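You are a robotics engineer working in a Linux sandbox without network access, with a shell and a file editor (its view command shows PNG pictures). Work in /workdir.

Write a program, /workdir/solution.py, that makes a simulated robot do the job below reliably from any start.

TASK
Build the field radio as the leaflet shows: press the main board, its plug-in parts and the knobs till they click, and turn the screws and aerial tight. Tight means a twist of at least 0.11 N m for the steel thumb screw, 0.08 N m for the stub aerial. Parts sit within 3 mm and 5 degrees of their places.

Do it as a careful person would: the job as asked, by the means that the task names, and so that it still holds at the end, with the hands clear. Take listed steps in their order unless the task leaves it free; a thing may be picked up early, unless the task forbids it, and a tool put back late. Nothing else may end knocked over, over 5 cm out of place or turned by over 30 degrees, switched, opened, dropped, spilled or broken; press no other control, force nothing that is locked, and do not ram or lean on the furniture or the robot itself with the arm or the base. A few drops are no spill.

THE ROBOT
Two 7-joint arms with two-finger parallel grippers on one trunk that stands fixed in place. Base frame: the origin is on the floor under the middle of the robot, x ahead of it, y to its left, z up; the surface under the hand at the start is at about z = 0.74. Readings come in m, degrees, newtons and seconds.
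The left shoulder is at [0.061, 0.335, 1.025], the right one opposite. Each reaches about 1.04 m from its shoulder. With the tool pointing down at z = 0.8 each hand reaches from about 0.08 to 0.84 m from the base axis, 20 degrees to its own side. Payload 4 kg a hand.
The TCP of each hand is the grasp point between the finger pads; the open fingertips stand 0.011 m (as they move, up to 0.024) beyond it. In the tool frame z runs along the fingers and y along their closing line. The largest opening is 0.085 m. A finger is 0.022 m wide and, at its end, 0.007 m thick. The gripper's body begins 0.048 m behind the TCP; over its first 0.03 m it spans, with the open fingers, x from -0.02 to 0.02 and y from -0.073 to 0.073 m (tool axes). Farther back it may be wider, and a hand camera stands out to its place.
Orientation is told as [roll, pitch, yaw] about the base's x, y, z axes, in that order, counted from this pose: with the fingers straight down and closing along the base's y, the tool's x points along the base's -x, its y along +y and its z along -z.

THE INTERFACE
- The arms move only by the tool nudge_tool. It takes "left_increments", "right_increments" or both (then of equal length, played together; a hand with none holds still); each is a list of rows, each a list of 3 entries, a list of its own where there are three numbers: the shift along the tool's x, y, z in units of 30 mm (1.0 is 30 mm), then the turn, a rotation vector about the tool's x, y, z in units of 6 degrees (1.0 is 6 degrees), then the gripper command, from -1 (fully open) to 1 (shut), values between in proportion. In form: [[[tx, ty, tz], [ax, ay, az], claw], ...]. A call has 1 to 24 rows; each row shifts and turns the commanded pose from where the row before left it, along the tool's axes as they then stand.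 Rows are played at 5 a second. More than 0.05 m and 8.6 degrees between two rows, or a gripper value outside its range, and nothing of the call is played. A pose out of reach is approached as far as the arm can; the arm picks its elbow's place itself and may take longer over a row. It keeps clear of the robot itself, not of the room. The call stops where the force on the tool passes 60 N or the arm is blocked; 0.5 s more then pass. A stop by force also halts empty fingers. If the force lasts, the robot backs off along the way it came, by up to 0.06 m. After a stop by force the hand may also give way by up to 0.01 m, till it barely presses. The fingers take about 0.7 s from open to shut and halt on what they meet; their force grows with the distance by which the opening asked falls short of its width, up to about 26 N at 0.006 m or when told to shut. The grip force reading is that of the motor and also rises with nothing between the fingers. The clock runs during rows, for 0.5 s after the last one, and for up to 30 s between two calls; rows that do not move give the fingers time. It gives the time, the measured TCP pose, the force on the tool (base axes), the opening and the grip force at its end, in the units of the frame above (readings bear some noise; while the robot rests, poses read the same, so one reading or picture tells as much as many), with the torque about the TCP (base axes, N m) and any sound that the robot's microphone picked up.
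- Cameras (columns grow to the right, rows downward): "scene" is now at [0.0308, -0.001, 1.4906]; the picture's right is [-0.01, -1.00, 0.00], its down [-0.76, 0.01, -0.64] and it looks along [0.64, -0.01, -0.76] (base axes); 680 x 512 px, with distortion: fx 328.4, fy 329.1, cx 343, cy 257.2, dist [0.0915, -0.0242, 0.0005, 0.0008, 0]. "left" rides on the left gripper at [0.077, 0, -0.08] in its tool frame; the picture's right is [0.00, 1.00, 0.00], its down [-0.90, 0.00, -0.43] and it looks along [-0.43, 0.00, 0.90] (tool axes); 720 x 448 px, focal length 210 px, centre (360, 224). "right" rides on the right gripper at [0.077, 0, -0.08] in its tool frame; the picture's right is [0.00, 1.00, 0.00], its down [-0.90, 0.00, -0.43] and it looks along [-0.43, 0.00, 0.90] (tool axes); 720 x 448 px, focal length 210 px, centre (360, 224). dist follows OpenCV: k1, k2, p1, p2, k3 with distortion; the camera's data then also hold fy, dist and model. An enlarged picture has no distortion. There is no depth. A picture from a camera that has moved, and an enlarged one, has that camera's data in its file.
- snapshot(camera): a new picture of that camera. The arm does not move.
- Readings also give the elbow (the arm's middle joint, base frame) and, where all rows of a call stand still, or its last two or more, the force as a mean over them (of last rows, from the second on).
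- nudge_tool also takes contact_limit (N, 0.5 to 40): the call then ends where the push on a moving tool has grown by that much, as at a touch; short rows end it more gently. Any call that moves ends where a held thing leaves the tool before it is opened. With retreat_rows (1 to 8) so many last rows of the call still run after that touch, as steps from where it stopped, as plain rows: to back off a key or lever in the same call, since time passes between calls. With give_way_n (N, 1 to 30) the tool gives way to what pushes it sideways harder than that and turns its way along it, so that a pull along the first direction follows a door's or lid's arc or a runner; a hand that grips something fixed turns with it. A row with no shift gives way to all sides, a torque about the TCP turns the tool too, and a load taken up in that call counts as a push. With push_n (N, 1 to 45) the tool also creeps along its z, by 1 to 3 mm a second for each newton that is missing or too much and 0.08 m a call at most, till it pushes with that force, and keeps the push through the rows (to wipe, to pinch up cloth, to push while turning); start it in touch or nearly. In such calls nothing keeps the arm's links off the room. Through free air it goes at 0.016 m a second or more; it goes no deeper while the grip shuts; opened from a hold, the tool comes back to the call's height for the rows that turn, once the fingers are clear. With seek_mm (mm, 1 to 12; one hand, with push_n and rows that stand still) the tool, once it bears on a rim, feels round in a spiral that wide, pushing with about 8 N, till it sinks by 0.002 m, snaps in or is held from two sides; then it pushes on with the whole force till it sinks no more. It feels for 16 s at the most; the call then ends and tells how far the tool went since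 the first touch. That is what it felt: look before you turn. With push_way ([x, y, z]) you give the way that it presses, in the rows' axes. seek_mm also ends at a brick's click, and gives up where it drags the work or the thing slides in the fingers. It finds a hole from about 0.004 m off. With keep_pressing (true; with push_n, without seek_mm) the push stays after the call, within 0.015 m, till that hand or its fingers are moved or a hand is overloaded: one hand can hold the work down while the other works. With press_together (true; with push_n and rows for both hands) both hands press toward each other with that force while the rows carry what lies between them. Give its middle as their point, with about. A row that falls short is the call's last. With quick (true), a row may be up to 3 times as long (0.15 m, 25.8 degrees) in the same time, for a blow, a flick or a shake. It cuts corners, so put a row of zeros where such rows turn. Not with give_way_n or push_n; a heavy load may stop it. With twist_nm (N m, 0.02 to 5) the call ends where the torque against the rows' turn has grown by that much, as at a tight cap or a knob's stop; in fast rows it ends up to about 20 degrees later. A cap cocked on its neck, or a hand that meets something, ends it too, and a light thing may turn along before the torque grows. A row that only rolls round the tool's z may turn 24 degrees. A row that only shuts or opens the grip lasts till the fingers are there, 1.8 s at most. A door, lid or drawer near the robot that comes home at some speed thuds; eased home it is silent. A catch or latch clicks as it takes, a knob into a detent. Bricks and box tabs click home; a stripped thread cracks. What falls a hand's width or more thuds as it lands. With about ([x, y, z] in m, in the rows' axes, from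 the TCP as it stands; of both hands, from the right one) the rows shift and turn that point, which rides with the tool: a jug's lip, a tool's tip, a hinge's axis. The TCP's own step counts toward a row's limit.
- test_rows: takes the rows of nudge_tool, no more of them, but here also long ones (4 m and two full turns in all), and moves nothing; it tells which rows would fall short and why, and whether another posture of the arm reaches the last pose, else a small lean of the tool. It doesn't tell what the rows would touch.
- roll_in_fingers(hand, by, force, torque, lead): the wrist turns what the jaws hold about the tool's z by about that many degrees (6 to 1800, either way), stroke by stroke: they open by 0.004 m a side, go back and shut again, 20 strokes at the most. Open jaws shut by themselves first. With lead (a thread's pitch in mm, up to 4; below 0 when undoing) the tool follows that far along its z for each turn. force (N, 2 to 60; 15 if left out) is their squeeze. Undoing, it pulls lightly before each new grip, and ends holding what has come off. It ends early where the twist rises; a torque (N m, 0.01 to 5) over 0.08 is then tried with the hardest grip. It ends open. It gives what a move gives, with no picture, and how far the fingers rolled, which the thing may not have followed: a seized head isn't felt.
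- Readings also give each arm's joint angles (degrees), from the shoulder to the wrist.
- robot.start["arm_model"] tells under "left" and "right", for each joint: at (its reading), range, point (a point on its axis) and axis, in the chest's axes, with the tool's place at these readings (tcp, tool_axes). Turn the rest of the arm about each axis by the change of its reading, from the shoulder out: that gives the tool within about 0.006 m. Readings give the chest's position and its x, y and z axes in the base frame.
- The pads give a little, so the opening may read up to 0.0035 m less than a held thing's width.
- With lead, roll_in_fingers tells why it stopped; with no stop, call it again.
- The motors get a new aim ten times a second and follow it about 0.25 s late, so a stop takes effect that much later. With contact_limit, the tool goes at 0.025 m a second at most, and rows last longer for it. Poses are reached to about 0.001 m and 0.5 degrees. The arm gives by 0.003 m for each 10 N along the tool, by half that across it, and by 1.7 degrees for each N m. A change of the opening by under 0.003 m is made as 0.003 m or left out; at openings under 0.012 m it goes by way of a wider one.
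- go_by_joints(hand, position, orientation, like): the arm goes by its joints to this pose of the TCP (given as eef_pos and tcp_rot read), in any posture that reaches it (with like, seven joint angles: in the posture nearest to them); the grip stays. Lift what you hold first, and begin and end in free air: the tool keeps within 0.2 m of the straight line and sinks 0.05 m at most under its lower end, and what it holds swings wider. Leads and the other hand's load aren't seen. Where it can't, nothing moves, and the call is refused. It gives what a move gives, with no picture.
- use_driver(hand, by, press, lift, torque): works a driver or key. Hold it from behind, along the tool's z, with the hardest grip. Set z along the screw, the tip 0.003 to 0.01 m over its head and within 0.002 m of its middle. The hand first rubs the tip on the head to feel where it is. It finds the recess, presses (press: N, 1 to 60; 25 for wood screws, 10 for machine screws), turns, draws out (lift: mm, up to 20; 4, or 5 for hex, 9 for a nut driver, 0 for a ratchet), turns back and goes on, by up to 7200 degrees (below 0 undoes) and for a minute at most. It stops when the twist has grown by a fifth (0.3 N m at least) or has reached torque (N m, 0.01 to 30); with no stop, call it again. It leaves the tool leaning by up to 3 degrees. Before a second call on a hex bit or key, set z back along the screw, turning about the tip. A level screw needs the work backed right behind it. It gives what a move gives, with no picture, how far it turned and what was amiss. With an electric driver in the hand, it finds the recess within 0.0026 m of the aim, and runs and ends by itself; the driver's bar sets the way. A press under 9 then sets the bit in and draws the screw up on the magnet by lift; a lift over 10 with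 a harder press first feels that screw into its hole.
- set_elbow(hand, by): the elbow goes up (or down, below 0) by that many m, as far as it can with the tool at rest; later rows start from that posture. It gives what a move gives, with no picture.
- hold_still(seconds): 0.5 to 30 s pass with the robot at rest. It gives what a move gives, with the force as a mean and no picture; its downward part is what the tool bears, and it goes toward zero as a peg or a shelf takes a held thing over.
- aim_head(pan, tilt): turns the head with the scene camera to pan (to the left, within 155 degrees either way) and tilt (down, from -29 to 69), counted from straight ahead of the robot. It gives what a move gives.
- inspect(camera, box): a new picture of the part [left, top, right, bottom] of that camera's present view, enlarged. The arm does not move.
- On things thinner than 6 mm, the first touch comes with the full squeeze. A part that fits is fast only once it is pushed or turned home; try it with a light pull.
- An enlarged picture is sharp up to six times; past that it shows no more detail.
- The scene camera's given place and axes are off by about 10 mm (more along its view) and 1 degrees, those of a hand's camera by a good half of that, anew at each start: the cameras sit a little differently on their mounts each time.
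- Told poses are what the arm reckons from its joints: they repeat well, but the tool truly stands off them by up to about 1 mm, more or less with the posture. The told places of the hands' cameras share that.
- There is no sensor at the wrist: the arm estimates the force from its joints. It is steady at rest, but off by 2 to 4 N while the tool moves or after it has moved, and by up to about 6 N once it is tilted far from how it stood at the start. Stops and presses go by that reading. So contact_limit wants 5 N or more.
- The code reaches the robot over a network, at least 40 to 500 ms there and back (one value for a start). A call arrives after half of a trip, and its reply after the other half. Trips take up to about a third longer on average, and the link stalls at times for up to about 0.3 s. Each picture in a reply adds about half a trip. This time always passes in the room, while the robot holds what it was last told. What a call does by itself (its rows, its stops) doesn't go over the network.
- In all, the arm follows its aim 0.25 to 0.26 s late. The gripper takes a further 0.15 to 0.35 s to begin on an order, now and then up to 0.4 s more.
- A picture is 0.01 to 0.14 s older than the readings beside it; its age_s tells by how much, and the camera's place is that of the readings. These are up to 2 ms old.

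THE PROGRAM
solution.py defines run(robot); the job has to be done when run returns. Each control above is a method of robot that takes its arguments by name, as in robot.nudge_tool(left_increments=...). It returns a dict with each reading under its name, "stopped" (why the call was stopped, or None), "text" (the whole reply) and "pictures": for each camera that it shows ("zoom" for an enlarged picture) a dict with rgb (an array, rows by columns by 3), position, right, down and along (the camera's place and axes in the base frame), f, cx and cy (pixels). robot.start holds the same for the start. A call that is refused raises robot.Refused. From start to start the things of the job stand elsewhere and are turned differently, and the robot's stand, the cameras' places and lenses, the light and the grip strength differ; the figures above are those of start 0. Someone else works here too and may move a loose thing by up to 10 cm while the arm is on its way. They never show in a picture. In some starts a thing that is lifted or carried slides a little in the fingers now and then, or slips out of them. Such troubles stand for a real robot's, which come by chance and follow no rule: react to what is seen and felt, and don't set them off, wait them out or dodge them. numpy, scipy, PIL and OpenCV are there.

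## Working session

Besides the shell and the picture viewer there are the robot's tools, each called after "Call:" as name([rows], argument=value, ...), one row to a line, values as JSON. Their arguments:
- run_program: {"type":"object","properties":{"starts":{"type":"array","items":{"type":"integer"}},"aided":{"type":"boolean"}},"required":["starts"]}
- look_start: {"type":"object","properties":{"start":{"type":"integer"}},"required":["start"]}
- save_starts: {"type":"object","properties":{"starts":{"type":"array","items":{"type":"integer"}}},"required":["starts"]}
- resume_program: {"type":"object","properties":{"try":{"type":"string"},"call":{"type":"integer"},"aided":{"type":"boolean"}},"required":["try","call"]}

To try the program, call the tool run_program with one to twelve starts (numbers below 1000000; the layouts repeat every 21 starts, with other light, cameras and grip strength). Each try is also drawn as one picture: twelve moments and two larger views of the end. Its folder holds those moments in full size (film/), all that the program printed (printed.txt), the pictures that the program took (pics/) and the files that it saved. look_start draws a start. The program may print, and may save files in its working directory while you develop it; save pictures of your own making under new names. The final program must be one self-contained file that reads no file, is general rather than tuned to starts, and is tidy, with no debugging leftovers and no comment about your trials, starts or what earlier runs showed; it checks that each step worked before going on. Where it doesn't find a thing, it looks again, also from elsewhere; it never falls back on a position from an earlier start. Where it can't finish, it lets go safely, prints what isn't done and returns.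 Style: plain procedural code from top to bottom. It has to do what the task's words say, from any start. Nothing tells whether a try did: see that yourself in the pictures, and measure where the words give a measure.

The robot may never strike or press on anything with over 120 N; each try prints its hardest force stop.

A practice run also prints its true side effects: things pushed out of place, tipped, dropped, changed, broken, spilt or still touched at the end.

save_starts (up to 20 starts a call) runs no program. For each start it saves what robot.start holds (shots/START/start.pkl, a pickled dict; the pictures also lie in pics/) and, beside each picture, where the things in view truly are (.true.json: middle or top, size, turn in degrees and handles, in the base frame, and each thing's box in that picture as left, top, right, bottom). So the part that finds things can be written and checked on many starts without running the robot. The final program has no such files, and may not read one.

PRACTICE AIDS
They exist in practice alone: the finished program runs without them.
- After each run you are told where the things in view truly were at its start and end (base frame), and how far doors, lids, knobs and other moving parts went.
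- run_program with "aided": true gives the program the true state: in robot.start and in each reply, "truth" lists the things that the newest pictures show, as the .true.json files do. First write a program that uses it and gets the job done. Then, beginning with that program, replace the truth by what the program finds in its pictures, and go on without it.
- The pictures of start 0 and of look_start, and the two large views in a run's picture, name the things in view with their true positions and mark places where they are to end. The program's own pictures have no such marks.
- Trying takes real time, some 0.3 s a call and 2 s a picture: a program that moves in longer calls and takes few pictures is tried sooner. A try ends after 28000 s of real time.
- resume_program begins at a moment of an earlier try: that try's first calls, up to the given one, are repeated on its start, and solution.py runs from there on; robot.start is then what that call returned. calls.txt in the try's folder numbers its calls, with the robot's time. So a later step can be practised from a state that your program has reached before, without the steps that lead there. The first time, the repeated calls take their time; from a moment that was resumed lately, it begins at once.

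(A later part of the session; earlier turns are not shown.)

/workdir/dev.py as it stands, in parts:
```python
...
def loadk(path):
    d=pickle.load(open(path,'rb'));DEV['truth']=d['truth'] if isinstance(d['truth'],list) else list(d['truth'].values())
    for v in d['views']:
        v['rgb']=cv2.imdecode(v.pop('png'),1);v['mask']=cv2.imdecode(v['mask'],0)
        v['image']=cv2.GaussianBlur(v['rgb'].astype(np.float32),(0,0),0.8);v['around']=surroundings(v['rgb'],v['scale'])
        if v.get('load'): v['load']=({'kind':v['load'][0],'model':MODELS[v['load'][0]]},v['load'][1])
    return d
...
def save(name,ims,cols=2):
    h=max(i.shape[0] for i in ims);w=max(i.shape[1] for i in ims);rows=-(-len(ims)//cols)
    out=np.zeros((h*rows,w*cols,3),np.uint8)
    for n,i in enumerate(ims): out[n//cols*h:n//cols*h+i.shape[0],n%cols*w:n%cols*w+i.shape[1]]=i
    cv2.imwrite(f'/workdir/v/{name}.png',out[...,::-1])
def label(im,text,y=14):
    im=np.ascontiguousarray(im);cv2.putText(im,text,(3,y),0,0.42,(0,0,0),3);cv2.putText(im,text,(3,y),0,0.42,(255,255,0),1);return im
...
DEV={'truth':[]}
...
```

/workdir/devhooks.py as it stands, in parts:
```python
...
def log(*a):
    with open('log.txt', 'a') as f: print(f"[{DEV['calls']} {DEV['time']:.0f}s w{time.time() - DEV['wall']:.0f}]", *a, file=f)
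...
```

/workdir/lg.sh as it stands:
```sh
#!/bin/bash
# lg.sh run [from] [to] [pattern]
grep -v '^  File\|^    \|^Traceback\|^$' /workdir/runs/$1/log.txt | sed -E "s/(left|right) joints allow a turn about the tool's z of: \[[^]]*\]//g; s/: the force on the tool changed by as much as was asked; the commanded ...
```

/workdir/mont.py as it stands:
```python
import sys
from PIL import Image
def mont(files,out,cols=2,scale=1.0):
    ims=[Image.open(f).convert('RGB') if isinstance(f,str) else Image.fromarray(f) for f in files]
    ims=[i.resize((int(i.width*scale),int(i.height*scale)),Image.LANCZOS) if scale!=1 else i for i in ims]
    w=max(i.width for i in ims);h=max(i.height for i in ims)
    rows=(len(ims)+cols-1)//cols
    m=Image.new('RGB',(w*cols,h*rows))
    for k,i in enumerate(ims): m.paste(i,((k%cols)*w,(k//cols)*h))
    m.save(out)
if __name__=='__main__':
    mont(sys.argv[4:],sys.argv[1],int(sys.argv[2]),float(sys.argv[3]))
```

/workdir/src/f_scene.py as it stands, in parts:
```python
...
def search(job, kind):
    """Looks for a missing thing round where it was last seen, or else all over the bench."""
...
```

```bash
cd /workdir; grep -h -o 'heard: [a-z ,]*' runs/0*/log.txt | sort | uniq -c | sort -rn | head -20; grep -l 'heard: .*pop' runs/0*/log.txt
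```

```text
    120 heard: snap
     32 heard: snap stopped in row 
     19 heard: snap stops so far
      2 heard: pop
      1 heard: thud stopped in row 
runs/020_start24/log.txt
runs/020_start27/log.txt
```

```bash
cd /workdir; head -c 600 runs/020_start27/texts.txt; echo; grep -n -B6 -A3 'heard: pop' runs/020_start27/texts.txt | cut -c1-300 | head -30; echo; grep -B12 -A12 'heard: pop' runs/020_start24/log.txt | cut -c1-260; sed -n 80,200p dev.py
```

```text
1 test_rows {} every row is in reach
2 nudge_tool {} time: 8.2
left_eef_pos: [0.4696, 0.2739, 1.0734]
left_tcp_rot: [0.0, 0.0, 0.0]
left_contact_force: [1.0, -0.3, 1.2]
left_wrist_torque: [0.13, 0.1, -0.02]
left_gripper_width: 0.0852
left_grasp_force: 0.0
left_joint angles: [-29.0, 21.7, -53.6, 83.7, 17.5, 83.3, 155.3]
left_elbow: [0.1879, 0.41, 1.4182]
right_eef_pos: [0.3998, -0.5205, 1.0201]
right_tcp_rot: [0.1, 0.1, -120.0]
right_contact_force: [0.7, 1.1, 1.1]
right_wrist_torque: [-0.19, 0.16, -0.19]
right_gripper_width: 0.0852
right_grasp_force: 0.1
right_joint angles: [-33.0, 12.9, -4.3, 
1709-right_joint angles: [-0.3, 13.7, 36.8, 98.3, -8.8, 70.5, -81.0]
1710-right_elbow: [0.1631, -0.3371, 1.4331]
1711-left joints allow a turn about the tool's z of: [190.0, -180.0]
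1712-chest position: [-0.0001, 0.0001, 1.0248]
1713-chest axes: [[1.0, 0.0, 0.0001], [0.0, 1.0, 0.0], [-0.0001, 0.0, 1.0]]
1714-head pan, tilt: [9.4, 47.5]
1715:heard: pop
1716-163 inspect {'camera': 'left', 'box': [301, 226, 421, 301]} 5.97 times; it has an f, cx and cy of its own
1717-164 inspect {'camera': 'left', 'box': [252, 148, 471, 284]} 3.29 times; it has an f, cx and cy of its own
1718-165 nudge_tool {} time: 300.4

[447 786s w1835] pick shield left short -0.5 width 40 40.0 lean 0.0 spare 14 off [ 0.   0.4  0.7 -0.   0.1 -0.1]
[449 787s w1838] held shield [0. 0.] 0.91 0.91 [ 0.1 -0.1  0.  -0.1  0.1  0.1] <err [-0.4  0.4 -1.3] yaw 0 tilt 0/0>
[449 787s w1838] == shield cpu 328
[449 787s w1838] route shield 5.0 [('left', [0.0, 0.0, 0.0], 0), ('left', [715.0, 184.0, 764.0], 0)]
[452 791s w1845] held shield [0. 0.] 0.82 0.82 [-0.1 -0.  -0.1  0.1 -0.1 -0.1] <err [-0.3  1.5 -1.4] yaw -0 tilt 0/0>
[453 791s w1848] radio 0.76 [ 0.1  0.3  0.3  0.3 -0.3 -0. ] at [704.7 120.4 751.5]
[455 794s w1851] held shield [0. 0.] 0.93 0.93 [-0.  -0.  -0.  -0.1 -0.1  0.2] <err [-0.2  1.1 -1. ] yaw -0 tilt 0/0>
[456 794s w1858] radio 0.77 [-0.  -0.   0.2  0.2 -0.4 -0. ] at [704.7 120.3 751.5]
[456 794s w1858] == lined up shield cpu 333
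[457 799s w1863] FEED shield short 1.8 rim 3.9 lean 0.0 off [0.6 0.2]
[458 801s w1868]   nudge_tool {'push_n': 20} left [714.9 184.4 789.7] F [-1.   3.3 19.9] w 40.0 | heard: snap
[458 801s w1868] PRESSED shield True short -0.7
[459 803s w1871]   nudge_tool {} left [714.9 184.4 788.8] F [0.9 1.6 1.5] w 47.1 | heard: pop
[460 804s w1873] == shield cpu 334
[463 808s w1881] radio 0.78 [-0.8 -0.6  0.9 -0.   0.2  0.2] at [703.8 119.7 752.2]
[466 816s w1893]   nudge_tool {'push_n': 34} left [714.3 183.7 807.9] F [-6.6  2.2 35.7] w 0.0 | heard: snap
[466 816s w1893] FELT shield True -1.3 <err [-1.1  0.7 -1.5] yaw 0 tilt 0/0>
[473 825s w1911] radio 0.76 [ 0.5  0.   0.6  0.2 -0.3 -0. ] at [704.3 119.7 751.9]
[473 825s w1912] sits board [0.72 0.57 0.49 0.36] [ 0.2 -0.1 -0.1  0.2  1.2 -0.1] <err [-0.7  0.7  0.1] yaw -0 tilt 0/0>
[473 825s w1912] sits display [0.92 0.85 0.27 0.19] [-0.1  0.3  0.7  0.9 -1.   0.5] <err [ 0.2  0.6 -0.5] yaw -0 tilt 0/0>
[473 825s w1912] sits battery [0.81 0.68 0.25 0.17] [ 0.2 -0.8  0.2 -0.7 -0.1 -0.9] <err [-0.7  0.7 -0.5] yaw -0 tilt 0/0>
[473 825s w1913] sits processor [0.81 0.62 0.19 0.23] [ 0.1  0.2  0.3  0.1  0.7 -0.4] <err [-0.7 -0.4 -0.8] yaw -0 tilt 0/0>
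[473 825s w1913] sits buzzer [0.75 0.59 0.13 0.1 ] [-0.1  0.2  0.3 -0.1  0.1  0. ] <err [-0.8  0.6 -0.2] yaw 2 tilt 0/0>
[473 825s w1913] sits shield [0.85 0.86 0.33 0.22] [-0.1  0.2  0.4  0.7  0.7  0.2] <err [-0.7  0.6 -0.4] yaw -0 tilt 0/0>
[473 825s w1914] sits crystal [0.86 0.18 0.05 0.48] [-0.3  0.2 -0.1 -0.2  0.1  0.7] <err [-0.7  0.7 -0.2] yaw -1 tilt 0/0>
    v['mask']=np.zeros(v['rgb'].shape[:2],np.uint8);blank(v,pad_solids(v['opening'])+finger_solids(v['opening']),v['tool'],v['f']/50)
import os
RUNS=['010_start0']+sorted([os.path.basename(os.path.dirname(f)) for f in glob.glob('/workdir/runs/011_*/survey.pkl')],key=lambda r:int(r[9:]))+['010_start2','010_start11']
NAMES={'battery':'battery','lid':'lid','board':'main board','tuner':'tuner','processor':'processor','display':'display','crystal':'crystal','buzzer':'buzzer','shield':'shield','screw':'screw','knob':'knob','aerial':'aerial'}
def loadcal(r):
    d=load(r);cal=pickle.load(open('/workdir/cal.pkl','rb'))[r]
    for v in d['views']: v['pose']=v['told']@cal[v['hand']][0]
    prep(d)
    d['case']={h:cal[h][1] for h in cal}
    d['things']=[(k,np.array(t['centre'])*1000,t) for t in d['truth'] for k,n in NAMES.items() if n in t['name']]
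    return d
def crop(v,m,T,size=60,px=200,draw=True):
    c=project(v,apply(T,m['middle']));k=px/(size*v['f']/np.linalg.norm(apply(T,m['middle'])-v['pose'][:3,3]))
    M=np.array([[k,0,px/2-k*c[0]],[0,k,px/2-k*c[1]]]);im=cv2.warpAffine(v['rgb'],M,(px,px),flags=cv2.INTER_CUBIC)
    if draw:
        i=visible_edges(m,apply(inverse(T),v['pose'][:3,3]))
        for u in (project(v,apply(T,m['edges'][i,0]))-c)*k+px/2: cv2.circle(im,(int(round(u[0]*4)),int(round(u[1]*4))),2,(255,0,255),-1,cv2.LINE_AA,2)
    return im
def loadk(path):
    d=pickle.load(open(path,'rb'));DEV['truth']=d['truth'] if isinstance(d['truth'],list) else list(d['truth'].values())
    for v in d['views']:
        v['rgb']=cv2.imdecode(v.pop('png'),1);v['mask']=cv2.imdecode(v['mask'],0)
        v['image']=cv2.GaussianBlur(v['rgb'].astype(np.float32),(0,0),0.8);v['around']=surroundings(v['rgb'],v['scale'])
        if v.get('load'): v['load']=({'kind':v['load'][0],'model':MODELS[v['load'][0]]},v['load'][1])
    return d
def six_of(D, at):
    return np.r_[apply(D, at) - at, rotvec_of(D)].round(1)
def save(name,ims,cols=2):
    h=max(i.shape[0] for i in ims);w=max(i.shape[1] for i in ims);rows=-(-len(ims)//cols)
    out=np.zeros((h*rows,w*cols,3),np.uint8)
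    for n,i in enumerate(ims): out[n//cols*h:n//cols*h+i.shape[0],n%cols*w:n%cols*w+i.shape[1]]=i
    cv2.imwrite(f'/workdir/v/{name}.png',out[...,::-1])
def label(im,text,y=14):
    im=np.ascontiguousarray(im);cv2.putText(im,text,(3,y),0,0.42,(0,0,0),3);cv2.putText(im,text,(3,y),0,0.42,(255,255,0),1);return im
def shade(v,im):
    im=im.copy();im[v['mask']>0]=im[v['mask']>0]*0.6+np.array([60,0,0]);return im
DEV={'truth':[]}
_h=open('/workdir/devhooks.py').read()
import zlib
for _n in ('versus','state_of','revive'): exec(re.search(r'^def '+_n+r'\(.*?(?=^def )',_h,re.S|re.M).group(0))
def checkpoint(*a): pass
def restore(path): return revive(pickle.load(open(path,'rb')))
def relief_image(job):
    r=relief_of(job);im=cv2.applyColorMap(np.uint8((r-735).clip(0,63)*4),cv2.COLORMAP_TURBO)[...,::-1]
    return im[100:800,100:1650][::-1,::-1]
def reframe(views):
    """old saved views -> new convention; needs all views of a run"""
    for h in HANDS:
        vs=[v for v in views if v['hand']==h and 'told' in v]
        if not vs: continue
        off=np.median([(v['told']@inverse(MOUNT))[:3,3]-v['tool'][:3,3] for v in vs],0)
        for v in vs:
            v['tool']=pose(-off)@v.pop('told')@inverse(MOUNT);v['pose']=v['tool']@MOUNT
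    return views
```

```bash
cd /workdir; awk '/^159 /,/^163 /' runs/020_start27/texts.txt | grep -v '^right\|^chest\|^head\|elbow' | cut -c1-200; cat > t72.py <<'E'
import sys
from dev import *
ims=[]
for p in sys.argv[2:]:
    d=loadk(glob.glob(f'runs/{sys.argv[1]}/k/{p}_*')[0])
    for v in d['views'][-1:]: ims.append(label(v['rgb'].copy(),p))
    print(p,[(t['name'],(np.array(t['centre'])*1000).round(1),t['tilt']) for t in DEV['truth'] if any(k in t['name'] for k in('board','tuner','processor'))])
save('a',ims,2)
E
python t72.py 020_start27 0157 0158 0163 0164
```

```text
159 nudge_tool {'contact_limit': 6} time: 290.6
left_eef_pos: [0.7194, 0.2344, 0.8059]
left_tcp_rot: [0.3, -5.3, -179.6]
left_contact_force: [1.0, 0.2, 2.4]
left_wrist_torque: [-0.07, 0.06, 0.05]
left_gripper_width: 0.0156
left_grasp_force: 34.6
left_joint angles: [8.5, 67.4, 3.2, 35.9, -4.0, 82.0, -6.8]
left joints allow a turn about the tool's z of: [190.0, -180.0]
stopped in row 4 (left hand): the force on the tool changed by as much as was asked; the commanded pose now lies on the row's line, as far along as the tool got
160 nudge_tool {'push_n': 20} time: 293.0
left_eef_pos: [0.7194, 0.2342, 0.8058]
left_tcp_rot: [0.1, -4.8, -179.6]
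left_contact_force: [-3.1, 1.1, 21.3]
left_mean force: [-2.54, 1.41, 17.55]
left_wrist_torque: [0.01, 0.23, 0.11]
left_gripper_width: 0.0156
left_grasp_force: 34.9
left_joint angles: [8.7, 66.9, 3.3, 37.0, -3.9, 81.0, -6.9]
left joints allow a turn about the tool's z of: [190.0, -180.0]
161 nudge_tool {} time: 294.5
left_eef_pos: [0.7179, 0.2345, 0.8318]
left_tcp_rot: [0.5, -5.4, -179.7]
left_contact_force: [1.2, -2.2, -3.8]
left_wrist_torque: [0.06, 0.04, -0.26]
left_gripper_width: 0.0152
left_grasp_force: 35.0
left_joint angles: [8.4, 65.8, 3.1, 34.6, -4.0, 84.9, -6.8]
left joints allow a turn about the tool's z of: [190.0, -180.0]
heard: snap
162 nudge_tool {} time: 295.8
left_eef_pos: [0.7192, 0.2348, 0.8502]
left_tcp_rot: [-0.1, -5.3, -180.0]
left_contact_force: [1.3, 0.4, 2.3]
left_wrist_torque: [-0.16, 0.02, -0.19]
left_gripper_width: 0.0152
left_grasp_force: 34.9
left_joint angles: [8.6, 65.4, 3.4, 32.1, -3.7, 87.8, -6.8]
left joints allow a turn about the tool's z of: [190.0, -180.0]
heard: pop
163 inspect {'camera': 'left', 'box': [301, 226, 421, 301]} 5.97 times; it has an f, cx and cy of its own
0157 [('green main board', array([715., 182., 767.]), 0), ('red tuner module', array([714., 234., 785.]), 12), ('blue processor module', array([715., 200., 774.]), 1)]
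0158 [('green main board', array([715., 182., 767.]), 0), ('red tuner module', array([715., 234., 786.]), 12), ('blue processor module', array([715., 200., 774.]), 1)]
0163 [('green main board', array([715., 193., 772.]), 2), ('red tuner module', array([714., 234., 823.]), 7), ('blue processor module', array([715., 211., 779.]), 2)]
0164 [('green main board', array([715., 193., 772.]), 2), ('red tuner module', array([715., 234., 823.]), 7), ('blue processor module', array([715., 211., 779.]), 2)]
```

View /workdir/v/a.png

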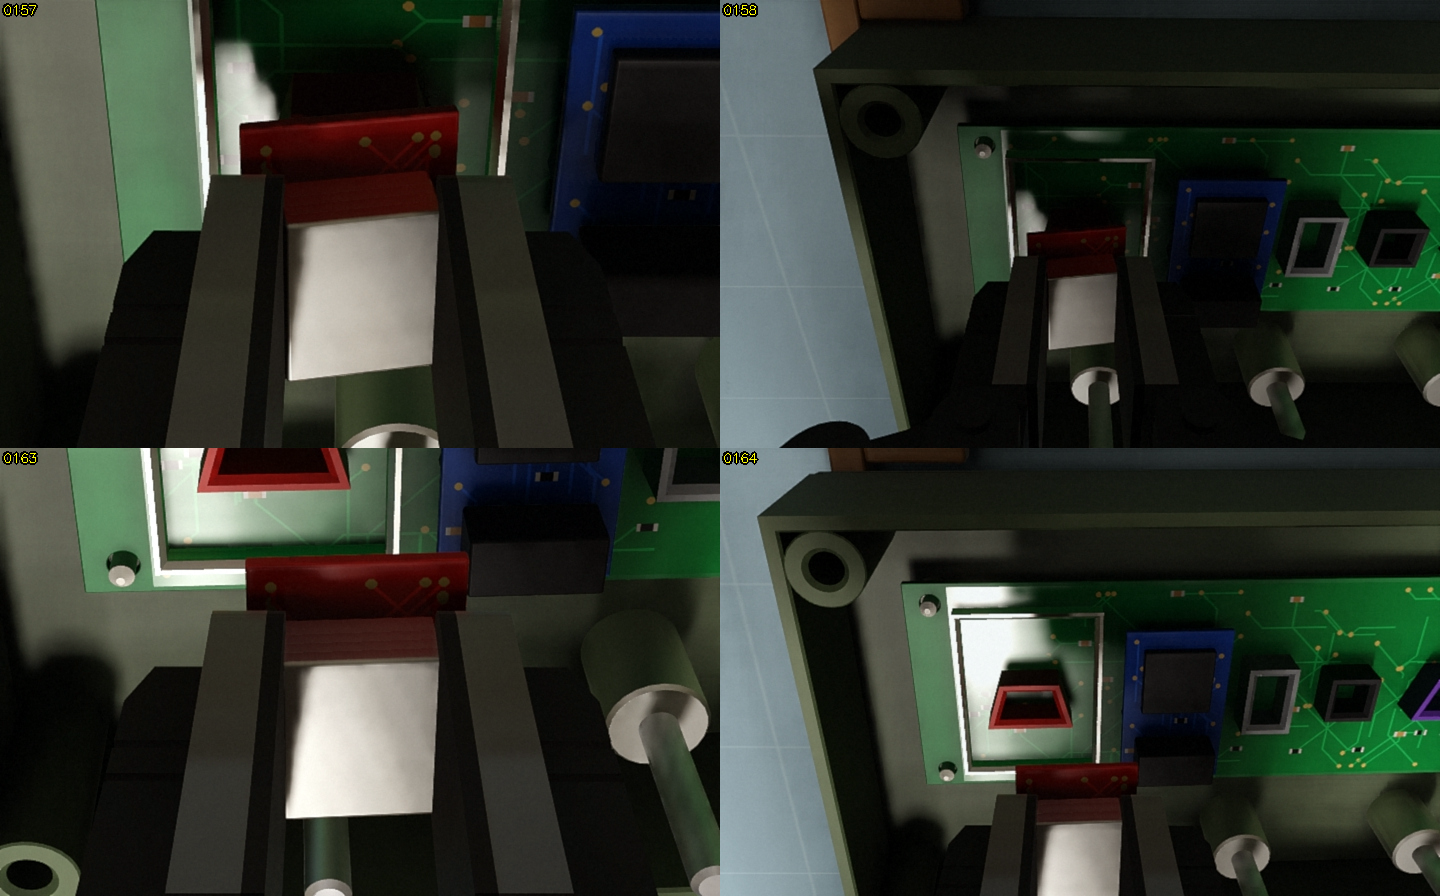

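```bash
cd /workdir; cat > t73.py <<'E'
import re,glob,collections
rows=collections.defaultdict(list)
for f in sorted(glob.glob('runs/01[5-9]_*/log.txt')+glob.glob('runs/02*/log.txt')):
    L=open(f).read().split('\n')
    for i,l in enumerate(L):
        m=re.search(r'^\[(\d+) .*pick (\w+) (\w+) short (\S+) width (\S+) (\S+) lean (\S+)',l)
        if m:
            nxt=' '.join(L[i+1:i+4]);h=re.search(r'held \w+ .*?yaw (\S+) tilt (\d+)/(\d+)',nxt)
            rows[m[2],m[5]].append((round(float(m[6])-float(m[5]),1),f[5:-8].replace('_start','_')+':'+m[1],h.groups() if h else ('MISS' if 'missed' in nxt else '?')))
for k,v in sorted(rows.items()):
    d=[x[0] for x in v];import numpy as np
    print(k,len(v),'median',np.median(d),'min',min(d),[x for x in v if abs(x[0]-np.median(d))>0.35])
E
python t73.py | cut -c1-700
```

```text
('aerial', '14') 12 median 0.8 min 0.7 []
('battery', '48') 15 median 0.0 min -0.1 []
('board', '17.7') 21 median -0.1 min -0.2 []
('buzzer', '15') 23 median -0.3 min -0.6 [(0.2, '019_23:327', ('-1', '0', '2')), (13.8, '020_28:296', 'MISS'), (0.2, '020_35:358', ('-4', '5', '0')), (0.2, '020_36:274', ('-1', '0', '3'))]
('crystal', '16') 2 median 0.0 min 0.0 []
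('crystal', '21') 44 median -0.1 min -0.4 [(14.7, '015_25:351', 'MISS'), (13.7, '015_25:360', 'MISS'), (0.3, '015_25:372', '?'), (0.3, '015_25:392', ('0', '0', '2')), (7.1, '020_24:243', 'MISS'), (7.1, '020_24:253', 'MISS'), (7.3, '020_24:270', 'MISS'), (7.4, '020_36:209', 'MISS'), (0.6, '020_40:258', '?')]
('display', '22') 7 median 0.0 min -0.1 [(0.4, '015_39:226', ('-0', '0', '1'))]
('display', '28') 9 median 0.0 min -0.1 []
('display', '34') 14 median 0.0 min -0.1 [(0.4, '019_33:264', ('1', '0', '2'))]
('display', '38') 3 median 0.0 min 0.0 []
('knob', '22.3') 37 median -0.6 min -0.8 [(-0.2, '019_23:655', '?'), (-0.2, '019_23:679', '?'), (-0.2, '019_23:704', '?'), (-0.2, '020_24:721', '?'), (-0.2, '020_24:744', '?'), (-0.2, '020_38:785', '?'), (-0.2, '020_38:809', '?'), (-0.2, '020_40:670', '?'), (-0.2, '020_40:718', '?')]
('lid', '12.2') 14 median 0.6499999999999999 min 0.5 [(1.1, '015_39:398', ('-0', '1', '1'))]
('processor', '18') 17 median 0.0 min -7.2 [(-7.2, '020_36:401', '?')]
('processor', '24') 6 median 0.0 min 0.0 []
('processor', '25') 1 median -1.0 min -1.0 []
('processor', '34') 1 median -27.6 min -27.6 []
('processor', '40') 14 median -0.05 min -40.0 [(-14.8, '020_36:481', 'MISS'), (-0.4, '020_36:501', '?'), (-14.4, '020_36:528', 'MISS'), (-14.8, '020_36:540', 'MISS'), (0.4, '020_36:721', '?'), (-40.0, '020_38:110', 'MISS')]
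('processor', '44') 1 median -1.7 min -1.7 []
('processor', '46') 1 median -15.6 min -15.6 []
('screw', '20') 130 median -0.4 min -0.5 [(0.1, '015_21:485', '?'), (0.1, '015_21:540', '?'), (0.1, '015_21:586', '?'), (0.1, '015_21:661', '?'), (0.1, '015_21:758', '?'), (0.1, '015_39:480', '?'), (0.1, '015_39:504', '?'), (0.1, '015_39:554', '?'), (0.1, '015_39:578', '?'), (0.1, '015_39:609', '?'), (0.1, '015_39:655', '?'), (0.0, '019_23:488', '?'), (0.0, '019_23:508', '?'), (0.0, '019_23:556', '?'), (0.0, '019_23:629', '?'), (0.0, '019_29:623', '?'), (0.0, '019_29:700', '?'), (0.0, '019_31:778', '?'), (0.0, '019_31:802', '?'), (0.0, '019_31:872', '?'), (0.0, '019_33:631', '?'), (0.0, '019_33:683', '?'), (0.0, '019_33:755', '?'), (0.0, '020_24:528', '?'), (0.0, '020_24:576', '?'), (0.0, '0
('screw', '27') 4 median -0.35 min -5.4 [(-5.4, '020_28:584', '?')]
('shield', '30') 3 median 0.0 min 0.0 []
('shield', '40') 16 median 0.0 min -0.1 [(0.4, '019_29:503', ('-0', '31', '33'))]
('tuner', '14.7') 11 median 0.5 min 0.1 [(0.1, '015_39:176', ('-0', '0', '1')), (0.9, '019_27:139', ('1', '13', '5')), (3.0, '020_24:143', '?'), (4.5, '020_27:139', 'MISS'), (0.9, '020_27:149', ('1', '14', '7')), (0.1, '020_27:444', ('-1', '0', '1')), (0.1, '020_27:472', ('180', '0', '0'))]
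('tuner', '21.0') 1 median -0.3 min -0.3 []
('tuner', '30.0') 29 median 0.0 min -30.0 [(7.2, '015_39:133', 'MISS'), (7.2, '015_39:143', 'MISS'), (-30.0, '019_33:165', 'MISS')]
```

```bash
cd /workdir; grep -n 'TROUBLE' runs/020_start28/log.txt | cut -c1-200 | head -20; n=$(grep -m1 'go_by_joints was refused' runs/020_start28/log.txt | sed -E 's/^\[([0-9]+).*/\1/'); W=300 ./lg.sh 020_start28 $((n-25)) $((n+12))
```

```text
49:[104 187s w560] TROUBLE the processor is not where it was
168:[298 583s w1395] TROUBLE the fingers missed the buzzer
379:[613 1219s w2471] TROUBLE go_by_joints was refused: it found no way there; nothing moved
380:[614 1220s w2473] TROUBLE go_by_joints was refused: it found no way there; nothing moved
383:[615 1223s w2478] TROUBLE go_by_joints was refused: it found no way there; nothing moved
384:[616 1224s w2480] TROUBLE go_by_joints was refused: it found no way there; nothing moved
387:[617 1227s w2484] TROUBLE go_by_joints was refused: it found no way there; nothing moved
388:[618 1228s w2486] TROUBLE go_by_joints was refused: it found no way there; nothing moved
391:[619 1231s w2492] TROUBLE go_by_joints was refused: it found no way there; nothing moved
392:[620 1232s w2495] TROUBLE go_by_joints was refused: it found no way there; nothing moved
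395:[621 1235s w2500] TROUBLE go_by_joints was refused: it found no way there; nothing moved
396:[622 1236s w2503] TROUBLE go_by_joints was refused: it found no way there; nothing moved
399:[623 1239s w2508] TROUBLE go_by_joints was refused: it found no way there; nothing moved
400:[624 1240s w2510] TROUBLE go_by_joints was refused: it found no way there; nothing moved
403:[625 1243s w2515] TROUBLE go_by_joints was refused: it found no way there; nothing moved
404:[626 1244s w2519] TROUBLE go_by_joints was refused: it found no way there; nothing moved
407:[627 1247s w2523] TROUBLE go_by_joints was refused: it found no way there; nothing moved
408:[628 1248s w2526] TROUBLE go_by_joints was refused: it found no way there; nothing moved
411:[629 1251s w2531] TROUBLE go_by_joints was refused: it found no way there; nothing moved
412:[630 1252s w2534] TROUBLE go_by_joints was refused: it found no way there; nothing moved
[589 1159s w2384] held screw [0. 0.] 0.23 0.23 [ 0. -0. 0. 0. 0. -0.] <err [-1.7 2.7 0.6] tilt 64/55>
[591 1163s w2390] set down, short 0.5
[593 1166s w2395] == screw cpu 374
[593 1166s w2399] route screw 14.6 [(left, [606, 430, 756], 27), (left, [567, -115, 756], 40), (right, [567, -115, 756], 10), (right, [755, -31, 783], 10)]
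[600 1182s w2423] close screw 1.35 moved [ 1.5 -3.3 -1. ] <err [-0.4 -0.6 0.2] tilt 64/64>
[600 1182s w2429] route screw 15.6 [(left, [607, 427, 755], 27), (left, [567, -115, 756], 40), (right, [567, -115, 756], 10), (right, [755, -31, 783], 10)]
[604 1198s w2440] pick screw left short 0.3 width 20 19.9 lean 27.0 spare 7 off [ 0.5 0.3 -0. -0.2 0. 0.2]
[606 1199s w2444] held screw [0. 0.] 0.78 0.78 [-0.1 0.1 -0.1 0.5 -0. -0.4] <err [-1.1 0.3 0.2] tilt 64/64>
[606 1199s w2444] == screw cpu 386
[606 1199s w2446] route screw 12.3 [(left, [0, 0, 0], 40), (left, [567, -115, 756], 40), (right, [567, -115, 756], 10), (right, [755, -31, 783], 10)]
[611 1216s w2467] held screw [0. 0.] 0.83 0.83 [ 0. -0. 0. 0.1 -0.1 -0.1] <err [0.1 0.5 0.6] tilt 0/1>
[612 1216s w2468] bar 0.95 [ 1.5 0.7 -1.4 -0.3 -0.1 -0.3] at [ 568.7 -204.7 751.6]
[613 1219s w2471] TROUBLE go_by_joints was refused: it found no way there; nothing moved
[614 1220s w2473] TROUBLE go_by_joints was refused: it found no way there; nothing moved
[614 1220s w2473] == screw cpu 389
[614 1220s w2475] route screw 11.8 [(left, [0, 0, 0], 40), (left, [569, -115, 754], 40), (right, [569, -115, 754], 10), (right, [755, -31, 783], 10)]
[615 1223s w2478] TROUBLE go_by_joints was refused: it found no way there; nothing moved
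[616 1224s w2480] TROUBLE go_by_joints was refused: it found no way there; nothing moved
[616 1224s w2480] == screw cpu 390
[616 1224s w2481] route screw 11.8 [(left, [0, 0, 0], 40), (left, [569, -115, 754], 40), (right, [569, -115, 754], 10), (right, [755, -31, 783], 10)]
[617 1227s w2484] TROUBLE go_by_joints was refused: it found no way there; nothing moved
[618 1228s w2486] TROUBLE go_by_joints was refused: it found no way there; nothing moved
[618 1228s w2487] == screw cpu 391
[618 1228s w2488] route screw 11.8 [(left, [0, 0, 0], 40), (left, [569, -115, 754], 40), (right, [569, -115, 754], 10), (right, [755, -31, 783], 10)]
[619 1231s w2492] TROUBLE go_by_joints was refused: it found no way there; nothing moved
[620 1232s w2495] TROUBLE go_by_joints was refused: it found no way there; nothing moved
[620 1232s w2495] == screw cpu 393
[620 1232s w2496] route screw 11.8 [(left, [0, 0, 0], 40), (left, [569, -115, 754], 40), (right, [569, -115, 754], 10), (right, [755, -31, 783], 10)]
[621 1235s w2500] TROUBLE go_by_joints was refused: it found no way there; nothing moved
[622 1236s w2503] TROUBLE go_by_joints was refused: it found no way there; nothing moved
[622 1236s w2503] == screw cpu 394
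[622 1236s w2504] route screw 11.8 [(left, [0, 0, 0], 40), (left, [569, -115, 754], 40), (right, [569, -115, 754], 10), (right, [755, -31, 783], 10)]
[623 1239s w2508] TROUBLE go_by_joints was refused: it found no way there; nothing moved
[624 1240s w2510] TROUBLE go_by_joints was refused: it found no way there; nothing moved
[624 1240s w2510] == screw cpu 396
[624 1240s w2512] route screw 11.8 [(left, [0, 0, 0], 40), (left, [569, -115, 754], 40), (right, [569, -115, 754], 10), (right, [755, -31, 783], 10)]
[625 1243s w2515] TROUBLE go_by_joints was refused: it found no way there; nothing moved
```

```bash
cd /workdir; awk '/^607 /,/^615 /' runs/020_start28/texts.txt | grep -v '^right\|^chest\|^head\|torque\|force\|width' | cut -c1-420; grep -c 'go_by_joints' runs/0{15,19,20}_*/texts.txt
```

```text
607 test_rows {} every row is in reach
608 nudge_tool {} time: 1207.1
left_eef_pos: [0.579, 0.2204, 0.8266]
left_tcp_rot: [22.0, 19.2, -139.4]
left_joint angles: [1.6, 34.9, -15.0, 117.9, -82.8, -9.3, 36.5]
left_elbow: [0.2999, 0.3291, 1.3709]
left joints allow a turn about the tool's z of: [360.0, -220.0]
609 nudge_tool {} time: 1212.7
left_eef_pos: [0.5638, -0.0057, 0.8337]
left_tcp_rot: [27.4, -23.4, -43.6]
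left_joint angles: [36.7, 45.4, -18.1, 96.8, -106.8, -43.8, -67.8]
left_elbow: [0.3031, 0.157, 1.3222]
left joints allow a turn about the tool's z of: [240.0, -160.0]
610 nudge_tool {} time: 1216.0
left_eef_pos: [0.5539, -0.1203, 0.838]
left_tcp_rot: [0.8, -40.2, 14.4]
left_joint angles: [52.3, 55.3, -13.2, 74.0, -117.5, -58.7, -111.9]
left_elbow: [0.275, 0.0597, 1.266]
left joints allow a turn about the tool's z of: [290.0, -90.0]
611 inspect {'camera': 'left', 'box': [311, 230, 431, 305]} 5.97 times; it has an f, cx and cy of its own
612 inspect {'camera': 'left', 'box': [247, 70, 526, 244]} 2.57 times; it has an f, cx and cy of its own
613 nudge_tool {} time: 1218.8
left_eef_pos: [0.5546, -0.1196, 0.9593]
left_tcp_rot: [0.8, -40.1, 14.9]
left_joint angles: [50.7, 46.8, -17.0, 67.3, -123.5, -69.2, -99.4]
left_elbow: [0.258, 0.0971, 1.3139]
left joints allow a turn about the tool's z of: [280.0, -80.0]
614 nudge_tool {} time: 1220.2
left_eef_pos: [0.5543, -0.1198, 0.9597]
left_tcp_rot: [0.8, -40.2, 14.8]
left_joint angles: [50.8, 46.8, -17.0, 67.4, -123.4, -69.2, -99.5]
left_elbow: [0.2571, 0.097, 1.314]
left joints allow a turn about the tool's z of: [280.0, -80.0]
615 nudge_tool {} time: 1222.8
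runs/015_start21/texts.txt:0
runs/015_start23/texts.txt:0
runs/015_start25/texts.txt:0
runs/015_start39/texts.txt:0
runs/019_start23/texts.txt:0
runs/019_start24/texts.txt:0
runs/019_start27/texts.txt:0
runs/019_start28/texts.txt:0
runs/019_start29/texts.txt:0
runs/019_start31/texts.txt:0
runs/019_start32/texts.txt:0
runs/019_start33/texts.txt:0
runs/020_start24/texts.txt:0
runs/020_start27/texts.txt:0
runs/020_start28/texts.txt:0
runs/020_start35/texts.txt:0
runs/020_start36/texts.txt:0
runs/020_start37/texts.txt:0
runs/020_start38/texts.txt:0
runs/020_start40/texts.txt:0
```

```bash
cd /workdir; W=250 ./lg.sh 020_start37 70 400 | grep -v '^\[70 ' | head -60; ls runs/020_start37/k | tail -20; cat src/f_scene.py
```

```text
[78 116s w442] close board 1.28 moved [0.1 0.3 0.4] <err [0.4 0.2 0.2] yaw 0 tilt 1/0>
[78 116s w442] route board 1.0 [(left, [645, 395, 766], 1), (left, [715, 132, 762], 0)]
[82 128s w452] pick board left short -0.7 width 17.7 17.5 lean 1.0 spare 14 off [ 0.2 -0.2 -0.5 0. 0.3 0.2]
[84 129s w456] held board [0. 0.] 0.71 0.71 [ 0. 0. 0. 0.6 -0.3 -0.3] <err [-0.1 0.7 -0. ] yaw 0 tilt 0/0>
[84 129s w456] == board cpu 99
[84 129s w456] route board 0.0 [(left, [0, 0, 0], 1), (left, [715, 132, 762], 1)]
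[86 132s w460] {} left [710.8 138.1 833.3] F [1.7 1.1 1.1] w 0.0 | stopped in row 9 (left hand): the held thing left the tool; the commanded pose is now the measured one
[86 132s w460] TROUBLE the board slipped out of the fingers
[86 132s w460] == board cpu 100
[105 152s w519] TROUBLE the board is not to be seen
[105 152s w519] == board cpu 121
[161 224s w640] TROUBLE the board is not to be seen
[161 224s w640] == board cpu 141
[213 286s w763] TROUBLE the board is not to be seen
[213 286s w764] == board cpu 159
[265 348s w898] TROUBLE the board is not to be seen
[265 348s w898] == board cpu 186
[321 422s w1045] TROUBLE the board is not to be seen
0000_find_case_.pkl
0012_calibrate_.pkl
0053_calibrate_.pkl
0070_survey_.pkl
0078_close_board.pkl
0084_held_board.pkl
0105_search_board.pkl
0161_search_board.pkl
0213_search_board.pkl
0265_search_board.pkl
0321_search_board.pkl


# ---------------------------------------------------------------- finding the things

HOLDERS = [f'{kind} holder' for kind in ('tuner', 'processor', 'display', 'crystal', 'buzzer')]
COUNTS = {'screw': 4, 'knob': 3}
PLATES = ['lid', 'board']
UPRIGHT = ['case', 'bar'] + PLATES + HOLDERS

# Things are sought group by group, the most striking first; each shows itself by these materials, over this width.
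GROUPS = [{'lid': (['olive'], 150)}, {'board': (['green'], 90)}, {'bar': (['black'], 120)},
          {'battery': (['orange', 'corners'], 45), 'display': (['screen', 'purple'], 35), 'processor': (['blue'], 35), 'tuner': (['red'], 30)},
          dict.fromkeys(HOLDERS, (['black', 'corners'], 22)), dict.fromkeys(['knob', 'buzzer', 'aerial'], (['black', 'corners'], 22)),
          {'shield': (['metal', 'corners'], 40), 'screw': (['metal', 'corners'], 22), 'crystal': (['metal', 'corners'], 22)}]
SIGNS = {'case': (['olive'], 150), **{kind: signs for group in GROUPS for kind, signs in group.items()}}

# What each thing scores in clear view.
CLEAR = {'case': 700, 'lid': 600, 'board': 330, 'bar': 350, 'battery': 200, 'display': 190, 'processor': 190, 'tuner': 130, 'knob': 130,
         'buzzer': 95, 'aerial': 150, 'shield': 180, 'screw': 125, 'crystal': 75, **dict.fromkeys(HOLDERS, 180)}


def halved(plan):
    return plan[::2, ::2]


def doubled(plan):
    return cv2.resize(plan, PLAN_SIZE[::-1], interpolation=cv2.INTER_NEAREST)


def find_mat(views):
    """Roughly where the mat lies, or None."""
    blue = np.uint8(plan_view(views, 'mat', TABLE + 12) > 0.3)
    blue = cv2.morphologyEx(cv2.morphologyEx(blue, cv2.MORPH_OPEN, np.ones((3, 3))), cv2.MORPH_CLOSE, np.ones((25, 25)))
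    outlines = cv2.findContours(blue, cv2.RETR_EXTERNAL, cv2.CHAIN_APPROX_SIMPLE)[0]
    if not outlines:
        return None
    corners = PLAN_CORNER + 2 * cv2.boxPoints(cv2.minAreaRect(max(outlines, key=cv2.contourArea)))[:, ::-1]
    short, long = sorted(np.diff(corners[:3], axis=0), key=np.linalg.norm)
    if np.abs(np.linalg.norm([long, short], axis=1) - MODELS['mat']['size'][:2]).max() > 50:
        return None
    return shift(*corners.mean(0), TABLE + 12) @ spin(np.degrees(np.arctan2(long[1], long[0])) % 180 - 180)


def lay_ground(job, views, mat):
    """The table with the mat on it; wherever else the table isn't seen behind the mat's front edge, something tall is assumed."""
    ground = np.full(PLAN_SIZE, mat[2, 3] - 12, np.float32)
    cells, heights = imprint(MODELS['mat'], mat)
    ground[cells] = heights
    wood = cv2.morphologyEx(np.uint8(cv2.blur(plan_view(views, 'wood', TABLE), (3, 3)) > 0.02), cv2.MORPH_OPEN, np.ones((4, 4)))
    table = cv2.morphologyEx(wood | halved(padded(ground, 12) > mat[2, 3] - 6), cv2.MORPH_CLOSE, np.ones((3, 31)))
    table |= cv2.erode(cv2.dilate(table, np.ones((33, 33))), np.ones((65, 65)))
    job['bench'] = doubled(table) > 0
    job['bare mat'] = doubled(cv2.medianBlur(np.uint8(plan_view(views, 'mat', mat[2, 3]) > 0.2), 5)) > 0
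    ground[~job['bench'] & (np.arange(PLAN_SIZE[0])[:, None] > cells[0].min() + 50)] += 300
    job['ground'], job['mat'] = ground, mat
    update_relief(job)


def spots_for(job, views, kind, count, on_top=False):
    """Places on the bench, or on top of the large things, that look as if this kind of thing might lie there."""
    materials, width = SIGNS[kind]
    level = job['mat'][2, 3] + (20 if kind in ['case'] + PLATES else 8)
    area = job['bench'] & (padded(relief_of(job) - job['ground'], 1) < 1)
    if on_top:
        tops = relief_with(job, bases(job))
        area = padded(tops - job['ground'], 100 if kind in PLATES else 15) > 1
        level = np.median(tops[area & job['bench']]) + 8
    plan = np.mean([plan_view(views, name, level, 0) for name in materials], 0) * halved(area)
    return [np.r_[PLAN_CORNER + 2 * cell, level] for cell in peaks(plan, width / 2, count, 0.08)]


def fit_at(job, views, kind, spot):
    """The way a thing of this kind would best lie near a spot, with its score."""
    m, seen = MODELS[kind], views_of(views, spot, 4 if kind in ['bar'] + PLATES else 2)
    if len(seen) < min(2, len(views)):
        return None, -np.inf
    poses = attitudes(m, kind in UPRIGHT)
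    floors = relief_with(job, bases(job))[cells_of(spot + grid(span(20, 5), span(20, 5), [0]))]
    floors = np.r_[floors[floors < TABLE + 100], [TABLE] * bool(floors.max() >= TABLE + 100)]
    if m['size'][0] > 100:
        poses = shift(*spot[:2], min(floors.max(), job['mat'][2, 3]) + 10 * (kind in PLATES)) @ poses
        fits = [home_in(seen, m, best_of(seen, m, poses, grid(span(40, 5), span(40, 5), [0]), 4, 1, 0)[0], 14)]
        if kind in PLATES and fits[0][1] < CLEAR[kind] and (job['searches'] or named(job, kind)):
            fits.append(find_tipped(seen, m, np.r_[spot[:2], job['mat'][2, 3] + m['size'][2] / 2 + 26]))
        return max(fits, key=lambda fit: fit[1])
    around = span(max(9, 0.36 * m['size'].max()), 3)
    levels = 6 * np.unique(np.round(np.r_[floors - floors.min(), 6] / 6))
    if kind in UPRIGHT:
        rough = best_of(seen, m, shift(*spot[:2], job['mat'][2, 3]) @ poses, grid(around, around, [0]), 1.5, 8, 2.5)
        return polish(seen, m, rough, (3, 3, 1, 1, 1, 8))
    rough = best_of(seen, m, shift(*spot[:2], floors.min()) @ poses, grid(around, around, levels), 1.5, 8, 2.5)
    poses = (rough[:, None] @ about(turn(grid(*[span(9, 9)] * 3)), m['middle'])).reshape(-1, 4, 4)
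    return polish(seen, m, best_of(seen, m, poses, grid(*[span(3, 1.5)] * 3), 0.8, 5, 1.5), (3, 3, 3, 10, 10, 10))


def perches(job, kind):
    """The poses in which screws stand in the bar."""
    bars = [thing for thing in standing(job) if thing['kind'] == 'bar' and kind == 'screw']
    return [bar['pose'] @ shift(x, 0, 3) for bar in bars for x in BAR_HOLES]


def unlikely(job, kind, T):
    """Whether a thing at this pose would share its room with another one, or was looked for there in vain."""
    m = MODELS[kind]
    points, middle = apply(T, m['faces'][:, 0]), apply(T, m['middle'])
    for thing in standing(job):
        other, local = thing['model'], apply(inverse(thing['pose']), points)
        if np.linalg.norm(middle_of(thing) - middle) < np.linalg.norm(other['size'] + m['size']) / 2:
            large = other['size'].max() > 100
            if np.mean(inside(other, local, 0.3) if large else depth_in(planes_of(ConvexHull(other['corners'])), local) > -0.5) > 0.2:
                return True
    return any(kind == other and np.linalg.norm(middle - place) < 10 for other, place in job['mistaken'])


def lost(job, kind):
    held = [load[0] for load in job['held'].values() if load]
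    return [thing for thing in named(job, kind) if thing['pose'] is None and not any(thing is other for other in held)]


def strayed(job, kind):
    """The lost things that haven't been looked for where they were last seen."""
    return [thing for thing in lost(job, kind) if thing['last seen'] is not None]


def missing(job, kind):
    return COUNTS.get(kind, 1) - len(named(job, kind)) + len(lost(job, kind))


def note(job, kind, T):
    if not lost(job, kind):
        job['things'].append(new_thing(kind, None))
    thing = lost(job, kind)[0]
    put(thing, T)
    return thing


def without(views, things):
    """Copies of the views in which these things and the fingers tell nothing."""
    views = [dict(view) for view in views]
    for view in views:
        mask_fingers(view)
        for thing in things:
            blank(view, thing['model']['solids'], thing['pose'])
    return views


def locate(job, views, passes):
    """Finds in the views those things whose places aren't known.

    Each pass has the least share of a clear score that it accepts, how many spots more it tries, and whether it looks on top of things.
    """
    fits, plain = {}, without(views, [])
    for least, spare, on_top in passes:
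        views = without(views, standing(job, *bases(job) * on_top))
        for group in GROUPS:
            kinds = [kind for kind in group if missing(job, kind) and (kind in SEATS or not on_top)]
            found = []
            for kind in kinds:
                alike = sum(missing(job, other) for other in kinds if SIGNS[other] == SIGNS[kind])
                for spot in spots_for(job, views, kind, alike + alike // 2 + spare, on_top):
                    if (kind, *spot) not in fits:
                        fits[kind, *spot] = fit_at(job, views, kind, spot)
                    found.append((*fits[kind, *spot], kind))
                found += [(*polish(seen, MODELS[kind], [T], (1, 1, 1, 1, 1, 1)), kind)
                          for T in perches(job, kind) if (seen := views_of(plain, T[:3, 3]))]
            for T, score, kind in sorted(found, key=lambda item: -item[1] / CLEAR[item[2]]):
                if score > least * CLEAR[kind] and missing(job, kind) and not unlikely(job, kind, T):
                    note(job, kind, T)
                    log('located', kind, round(score), apply(T, MODELS[kind]['middle']).round(), round(float(angle_between(T[:3, 2], Z))), on_top) #dev
                    for view in views:
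                        blank(view, MODELS[kind]['solids'], T)
            job['dbg'] = job.get('dbg', []) + found #dev
    update_relief(job)


# ---------------------------------------------------------------- calibrating the hand cameras on the case

MOUNT_SPREAD = np.array([4, 4, 7, 0.5, 0.5, 0.5])
ARM_SPREAD = np.array([0.3, 0.3, 0.3, 0.05, 0.05, 0.05])
CASE_POINTS = box(200, 100, 3, 36)
PAD_POINTS = box(22, 85, -20, 8)


def remounted(view, error):
    return {**view, 'pose': view['tool'] @ MOUNT @ error}


def sighting(view, T, points):
    """Where a view shows these points of a fitted model, and how finely."""
    return project(view, apply(T, points)), scale_at(view, T[:3, 3])


def mount_from(views, sightings, case, fingers=None):
    """The camera's mounting error and the case's pose that agree best with the sightings of the case and the pads."""
    def misfit(x):
        error, T, slips = step_of(x[:6]), case @ step_of(x[6:12]), x[12:].reshape(-1, 6)
        parts = [x[:6] / MOUNT_SPREAD, [(T[2, 3] - TABLE - 12) / 3], T[:2, 2] / 0.002, np.ravel(slips / ARM_SPREAD)]
        for view, slip, (uv, scale) in zip(views, slips, sightings):
            truly = remounted({**view, 'tool': view['tool'] @ step_of(slip)}, error)
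            parts.append(np.ravel(project(truly, apply(T, CASE_POINTS)) - uv) / scale / 0.25)
        if fingers:
            view, (uv, scale) = fingers
            parts.append(np.ravel(project(remounted(view, error), apply(view['tool'], PAD_POINTS)) - uv) / scale / 0.2)
        return np.concatenate(parts)

    x = least_squares(misfit, np.zeros(12 + 6 * len(views)), loss='soft_l1').x
    return step_of(x[:6]), case @ step_of(x[6:12])


def fit_pads(view):
    view = {**view, 'mask': np.zeros_like(view['mask'])}
    pads, tool = model(pad_solids(view['opening'])), view['tool']
    ray = unit(tool[:3, 3] - view['pose'][:3, 3])
    poses = (pose(np.outer(span(4.5, 0.75), ray))[:, None] @ tool @ spin(span(1.5, 0.5))).reshape(-1, 4, 4)
    rough = best_of([view], pads, poses, grid(span(4, 0.5), span(4, 0.5), [0]) @ view['pose'][:3, :3].T, 0.4, 5, 0.8)
    return view, sighting(view, best_fit([view], pads, [tool, *rough], (1, 1, 1, 0.5, 0.5, 0.5), (0.6, 0.4, 0.4)), PAD_POINTS)


def calibrate(views, fingers, case):
    """The mounting error of a hand's camera and the pose of the case, from views of the case and one of the open pads."""
    m, spread = MODELS['case'], (2, 2, 3, 1, 1, 1)
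    fits = [settle([view], m, home_in([view], m, case, 28)[0], spread) for view in views]
    sightings = [sighting(view, T, CASE_POINTS) for view, T in zip(views, fits)]
    error, case = mount_from(views, sightings, case)
    for _ in range(2):
        pads = fit_pads(remounted(fingers, error))
        moved = [remounted(view, error) for view in views]
        fits = [best_fit([new], m, [case, new['pose'] @ inverse(old['pose']) @ T], spread) for old, new, T in zip(views, moved, fits)]
        views = moved
        error, case = mount_from(views, [sighting(view, T, CASE_POINTS) for view, T in zip(views, fits)], case, pads)
    log('calibrated', [round(support([remounted(view, error)], m, case, 0.4), 2) for view in views], [round(support([view], m, T, 0.4), 2) for view, T in zip(views, fits)]) #dev
    return error, case


# ---------------------------------------------------------------- the survey

def wide_picture(job, hand, shot=None):
    shot = shot or call(job, 'snapshot', camera=hand)['pictures'][hand]
    return view_of(job, hand, shot, np.r_[camera_pose(shot)[:2, 3], TABLE])


def aim(job, hand, eye, tilt, yaw=180):
    """Puts the camera at the eye, with the fingers turned by a yaw and pointing ahead by some tilt."""
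    axes = turn((0, -tilt, 0)) @ spin(yaw) @ DOWN
    take_turn(job, hand)
    set_claw(job, hand, 85)
    travel(job, hand, pose(eye - apply(axes, MOUNT[:3, 3])) @ axes)


def find_case(job):
    """Maps the bench and finds the case on it, roughly."""
    views = [wide_picture(job, hand, job['now'].get('pictures', {}).get(hand)) for hand in HANDS]
    for side in (100, 300, 0, None):
        mat = find_mat(views)
        if mat is not None:
            lay_ground(job, views, mat)
            fits = [fit_at(job, [view], 'case', spot) for view in views for spot in spots_for(job, [view], 'case', 3)]
            T, score = max(fits, key=lambda fit: fit[1], default=(None, 0))
            keep('find_case', views, fits=fits) #dev
            if score > 0.55 * CLEAR['case']:
                return views, T
        if side is None:
            raise Trouble('the case is not to be seen')
        views = []
        for hand in HANDS:
            aim(job, hand, (520, SIDE[hand] * side, 1150), 35)
            views.append(wide_picture(job, hand))


def calibrate_on(job, hand, case):
    """Learns how a hand's camera is mounted by viewing the case from three sides; gives the case's pose."""
    middle, points = case[:3, 3], apply(case, box(230, 130, 0, 40))
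    eyes = [(middle + apply(spin(way), (away, 0, 215)), away / 100) for way in range(0, 360, 45) for away in (90, 160, 240)]
    before = look(job, hand, eyes, points, 100)
    aim(job, hand, middle + (-90, 50 * SIDE[hand], 260), 20)
    front, fingers = picture(job, hand, points), picture(job, hand, apply(tool_of(job, hand), box(30, 110, -35, 20)))
    views = [view for view in (front, before, look(job, hand, eyes, points, -100)) if view]
    case = max((home_in([front], MODELS['case'], case @ spin(way), 28) for way in (0, 180)), key=lambda fit: fit[1])[0]
    job['lens'][hand]['error'], case = calibrate(views, fingers, case)
    keep('calibrate', views + [fingers], case=case, error=job['lens'][hand]['error']) #dev
    return case


def strips(job, hand, middle=0.0, width=1000.0):
    """Close views, from two sides, of that part of a band across the bench which lies on the hand's side."""
    x, y, z = job['mat'][:3, 3]
    views = []
    for ahead, tilt, stagger, order in ((-150, 0, 0.5, 1), (65, 15, 0, -1)):
        lanes = y + 185 * (np.arange(-3, 4) + (stagger + 0.3 * job['searches']) % 1)
        lanes = lanes[(np.abs(lanes - y - middle) < width / 2) & ((lanes > 0) == (hand == 'left'))]
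        for lane in sorted(lanes, key=lambda lane: order * abs(lane)):
            aim(job, hand, (x + ahead, lane + 40 * SIDE[hand], z + 285), tilt, -90 * SIDE[hand])
            views += [picture(job, hand, (x, lane, z) + box(250, 205, 0, 0, half)) for half in (-105, 115)]
    return views


def survey(job):
    job['things'].clear()
    wide, rough = find_case(job)
    case = note(job, 'case', rough)
    job['ground'] = np.maximum(job['ground'], TABLE + 90)
    update_relief(job)
    views = []
    for hand in HANDS:
        put(case, calibrate_on(job, hand, case['pose']))
        wide = [remounted(view, job['lens'][view['hand']]['error']) for view in wide] + [wide_picture(job, hand)]
        views += strips(job, hand)
    level = case['pose'][2, 3]
    mat = home_in(wide[-2:], MODELS['mat'], pose((*job['mat'][:2, 3], level), job['mat'][:3, :3]), 14)[0]
    lay_ground(job, wide + views, shift(*mat[:2, 3], level) @ spin(rotvec_of(mat)[2]))
    case['seat'], job['radio'] = pose(), case['model']
    locate(job, views, [(0.6, 4, False), (0.3, 8, False)])
    keep('survey', wide + views, mat=job['mat'], case=case['pose']) #dev


def search(job, kind):
    """Looks for a missing thing round where it was last seen, or else all over the bench."""
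    count, band = missing(job, kind), (0, 1150)
    passes = [(0.6, 4, False), (0.45, 8, False), (0.55, 10, True), (0.3, 8, False), (0.35, 16, True)]
    for thing in strayed(job, kind)[:1]:
        band, passes, thing['last seen'] = (thing['last seen'][1] - job['mat'][1, 3], 400), passes[:3], None
    job['searches'] += 1
    views = [view for hand in HANDS for view in strips(job, hand, *band)]
    keep('search', views, kind=kind, state=state_of(job)) #dev
    locate(job, views, passes)
    job['vain searches'] = (job['vain searches'] + 1) * (missing(job, kind) == count)
    if job['vain searches'] > 1:
        job['mistaken'].clear()
    if job['vain searches']:
        raise Trouble(f'the {kind} is not to be seen')
```

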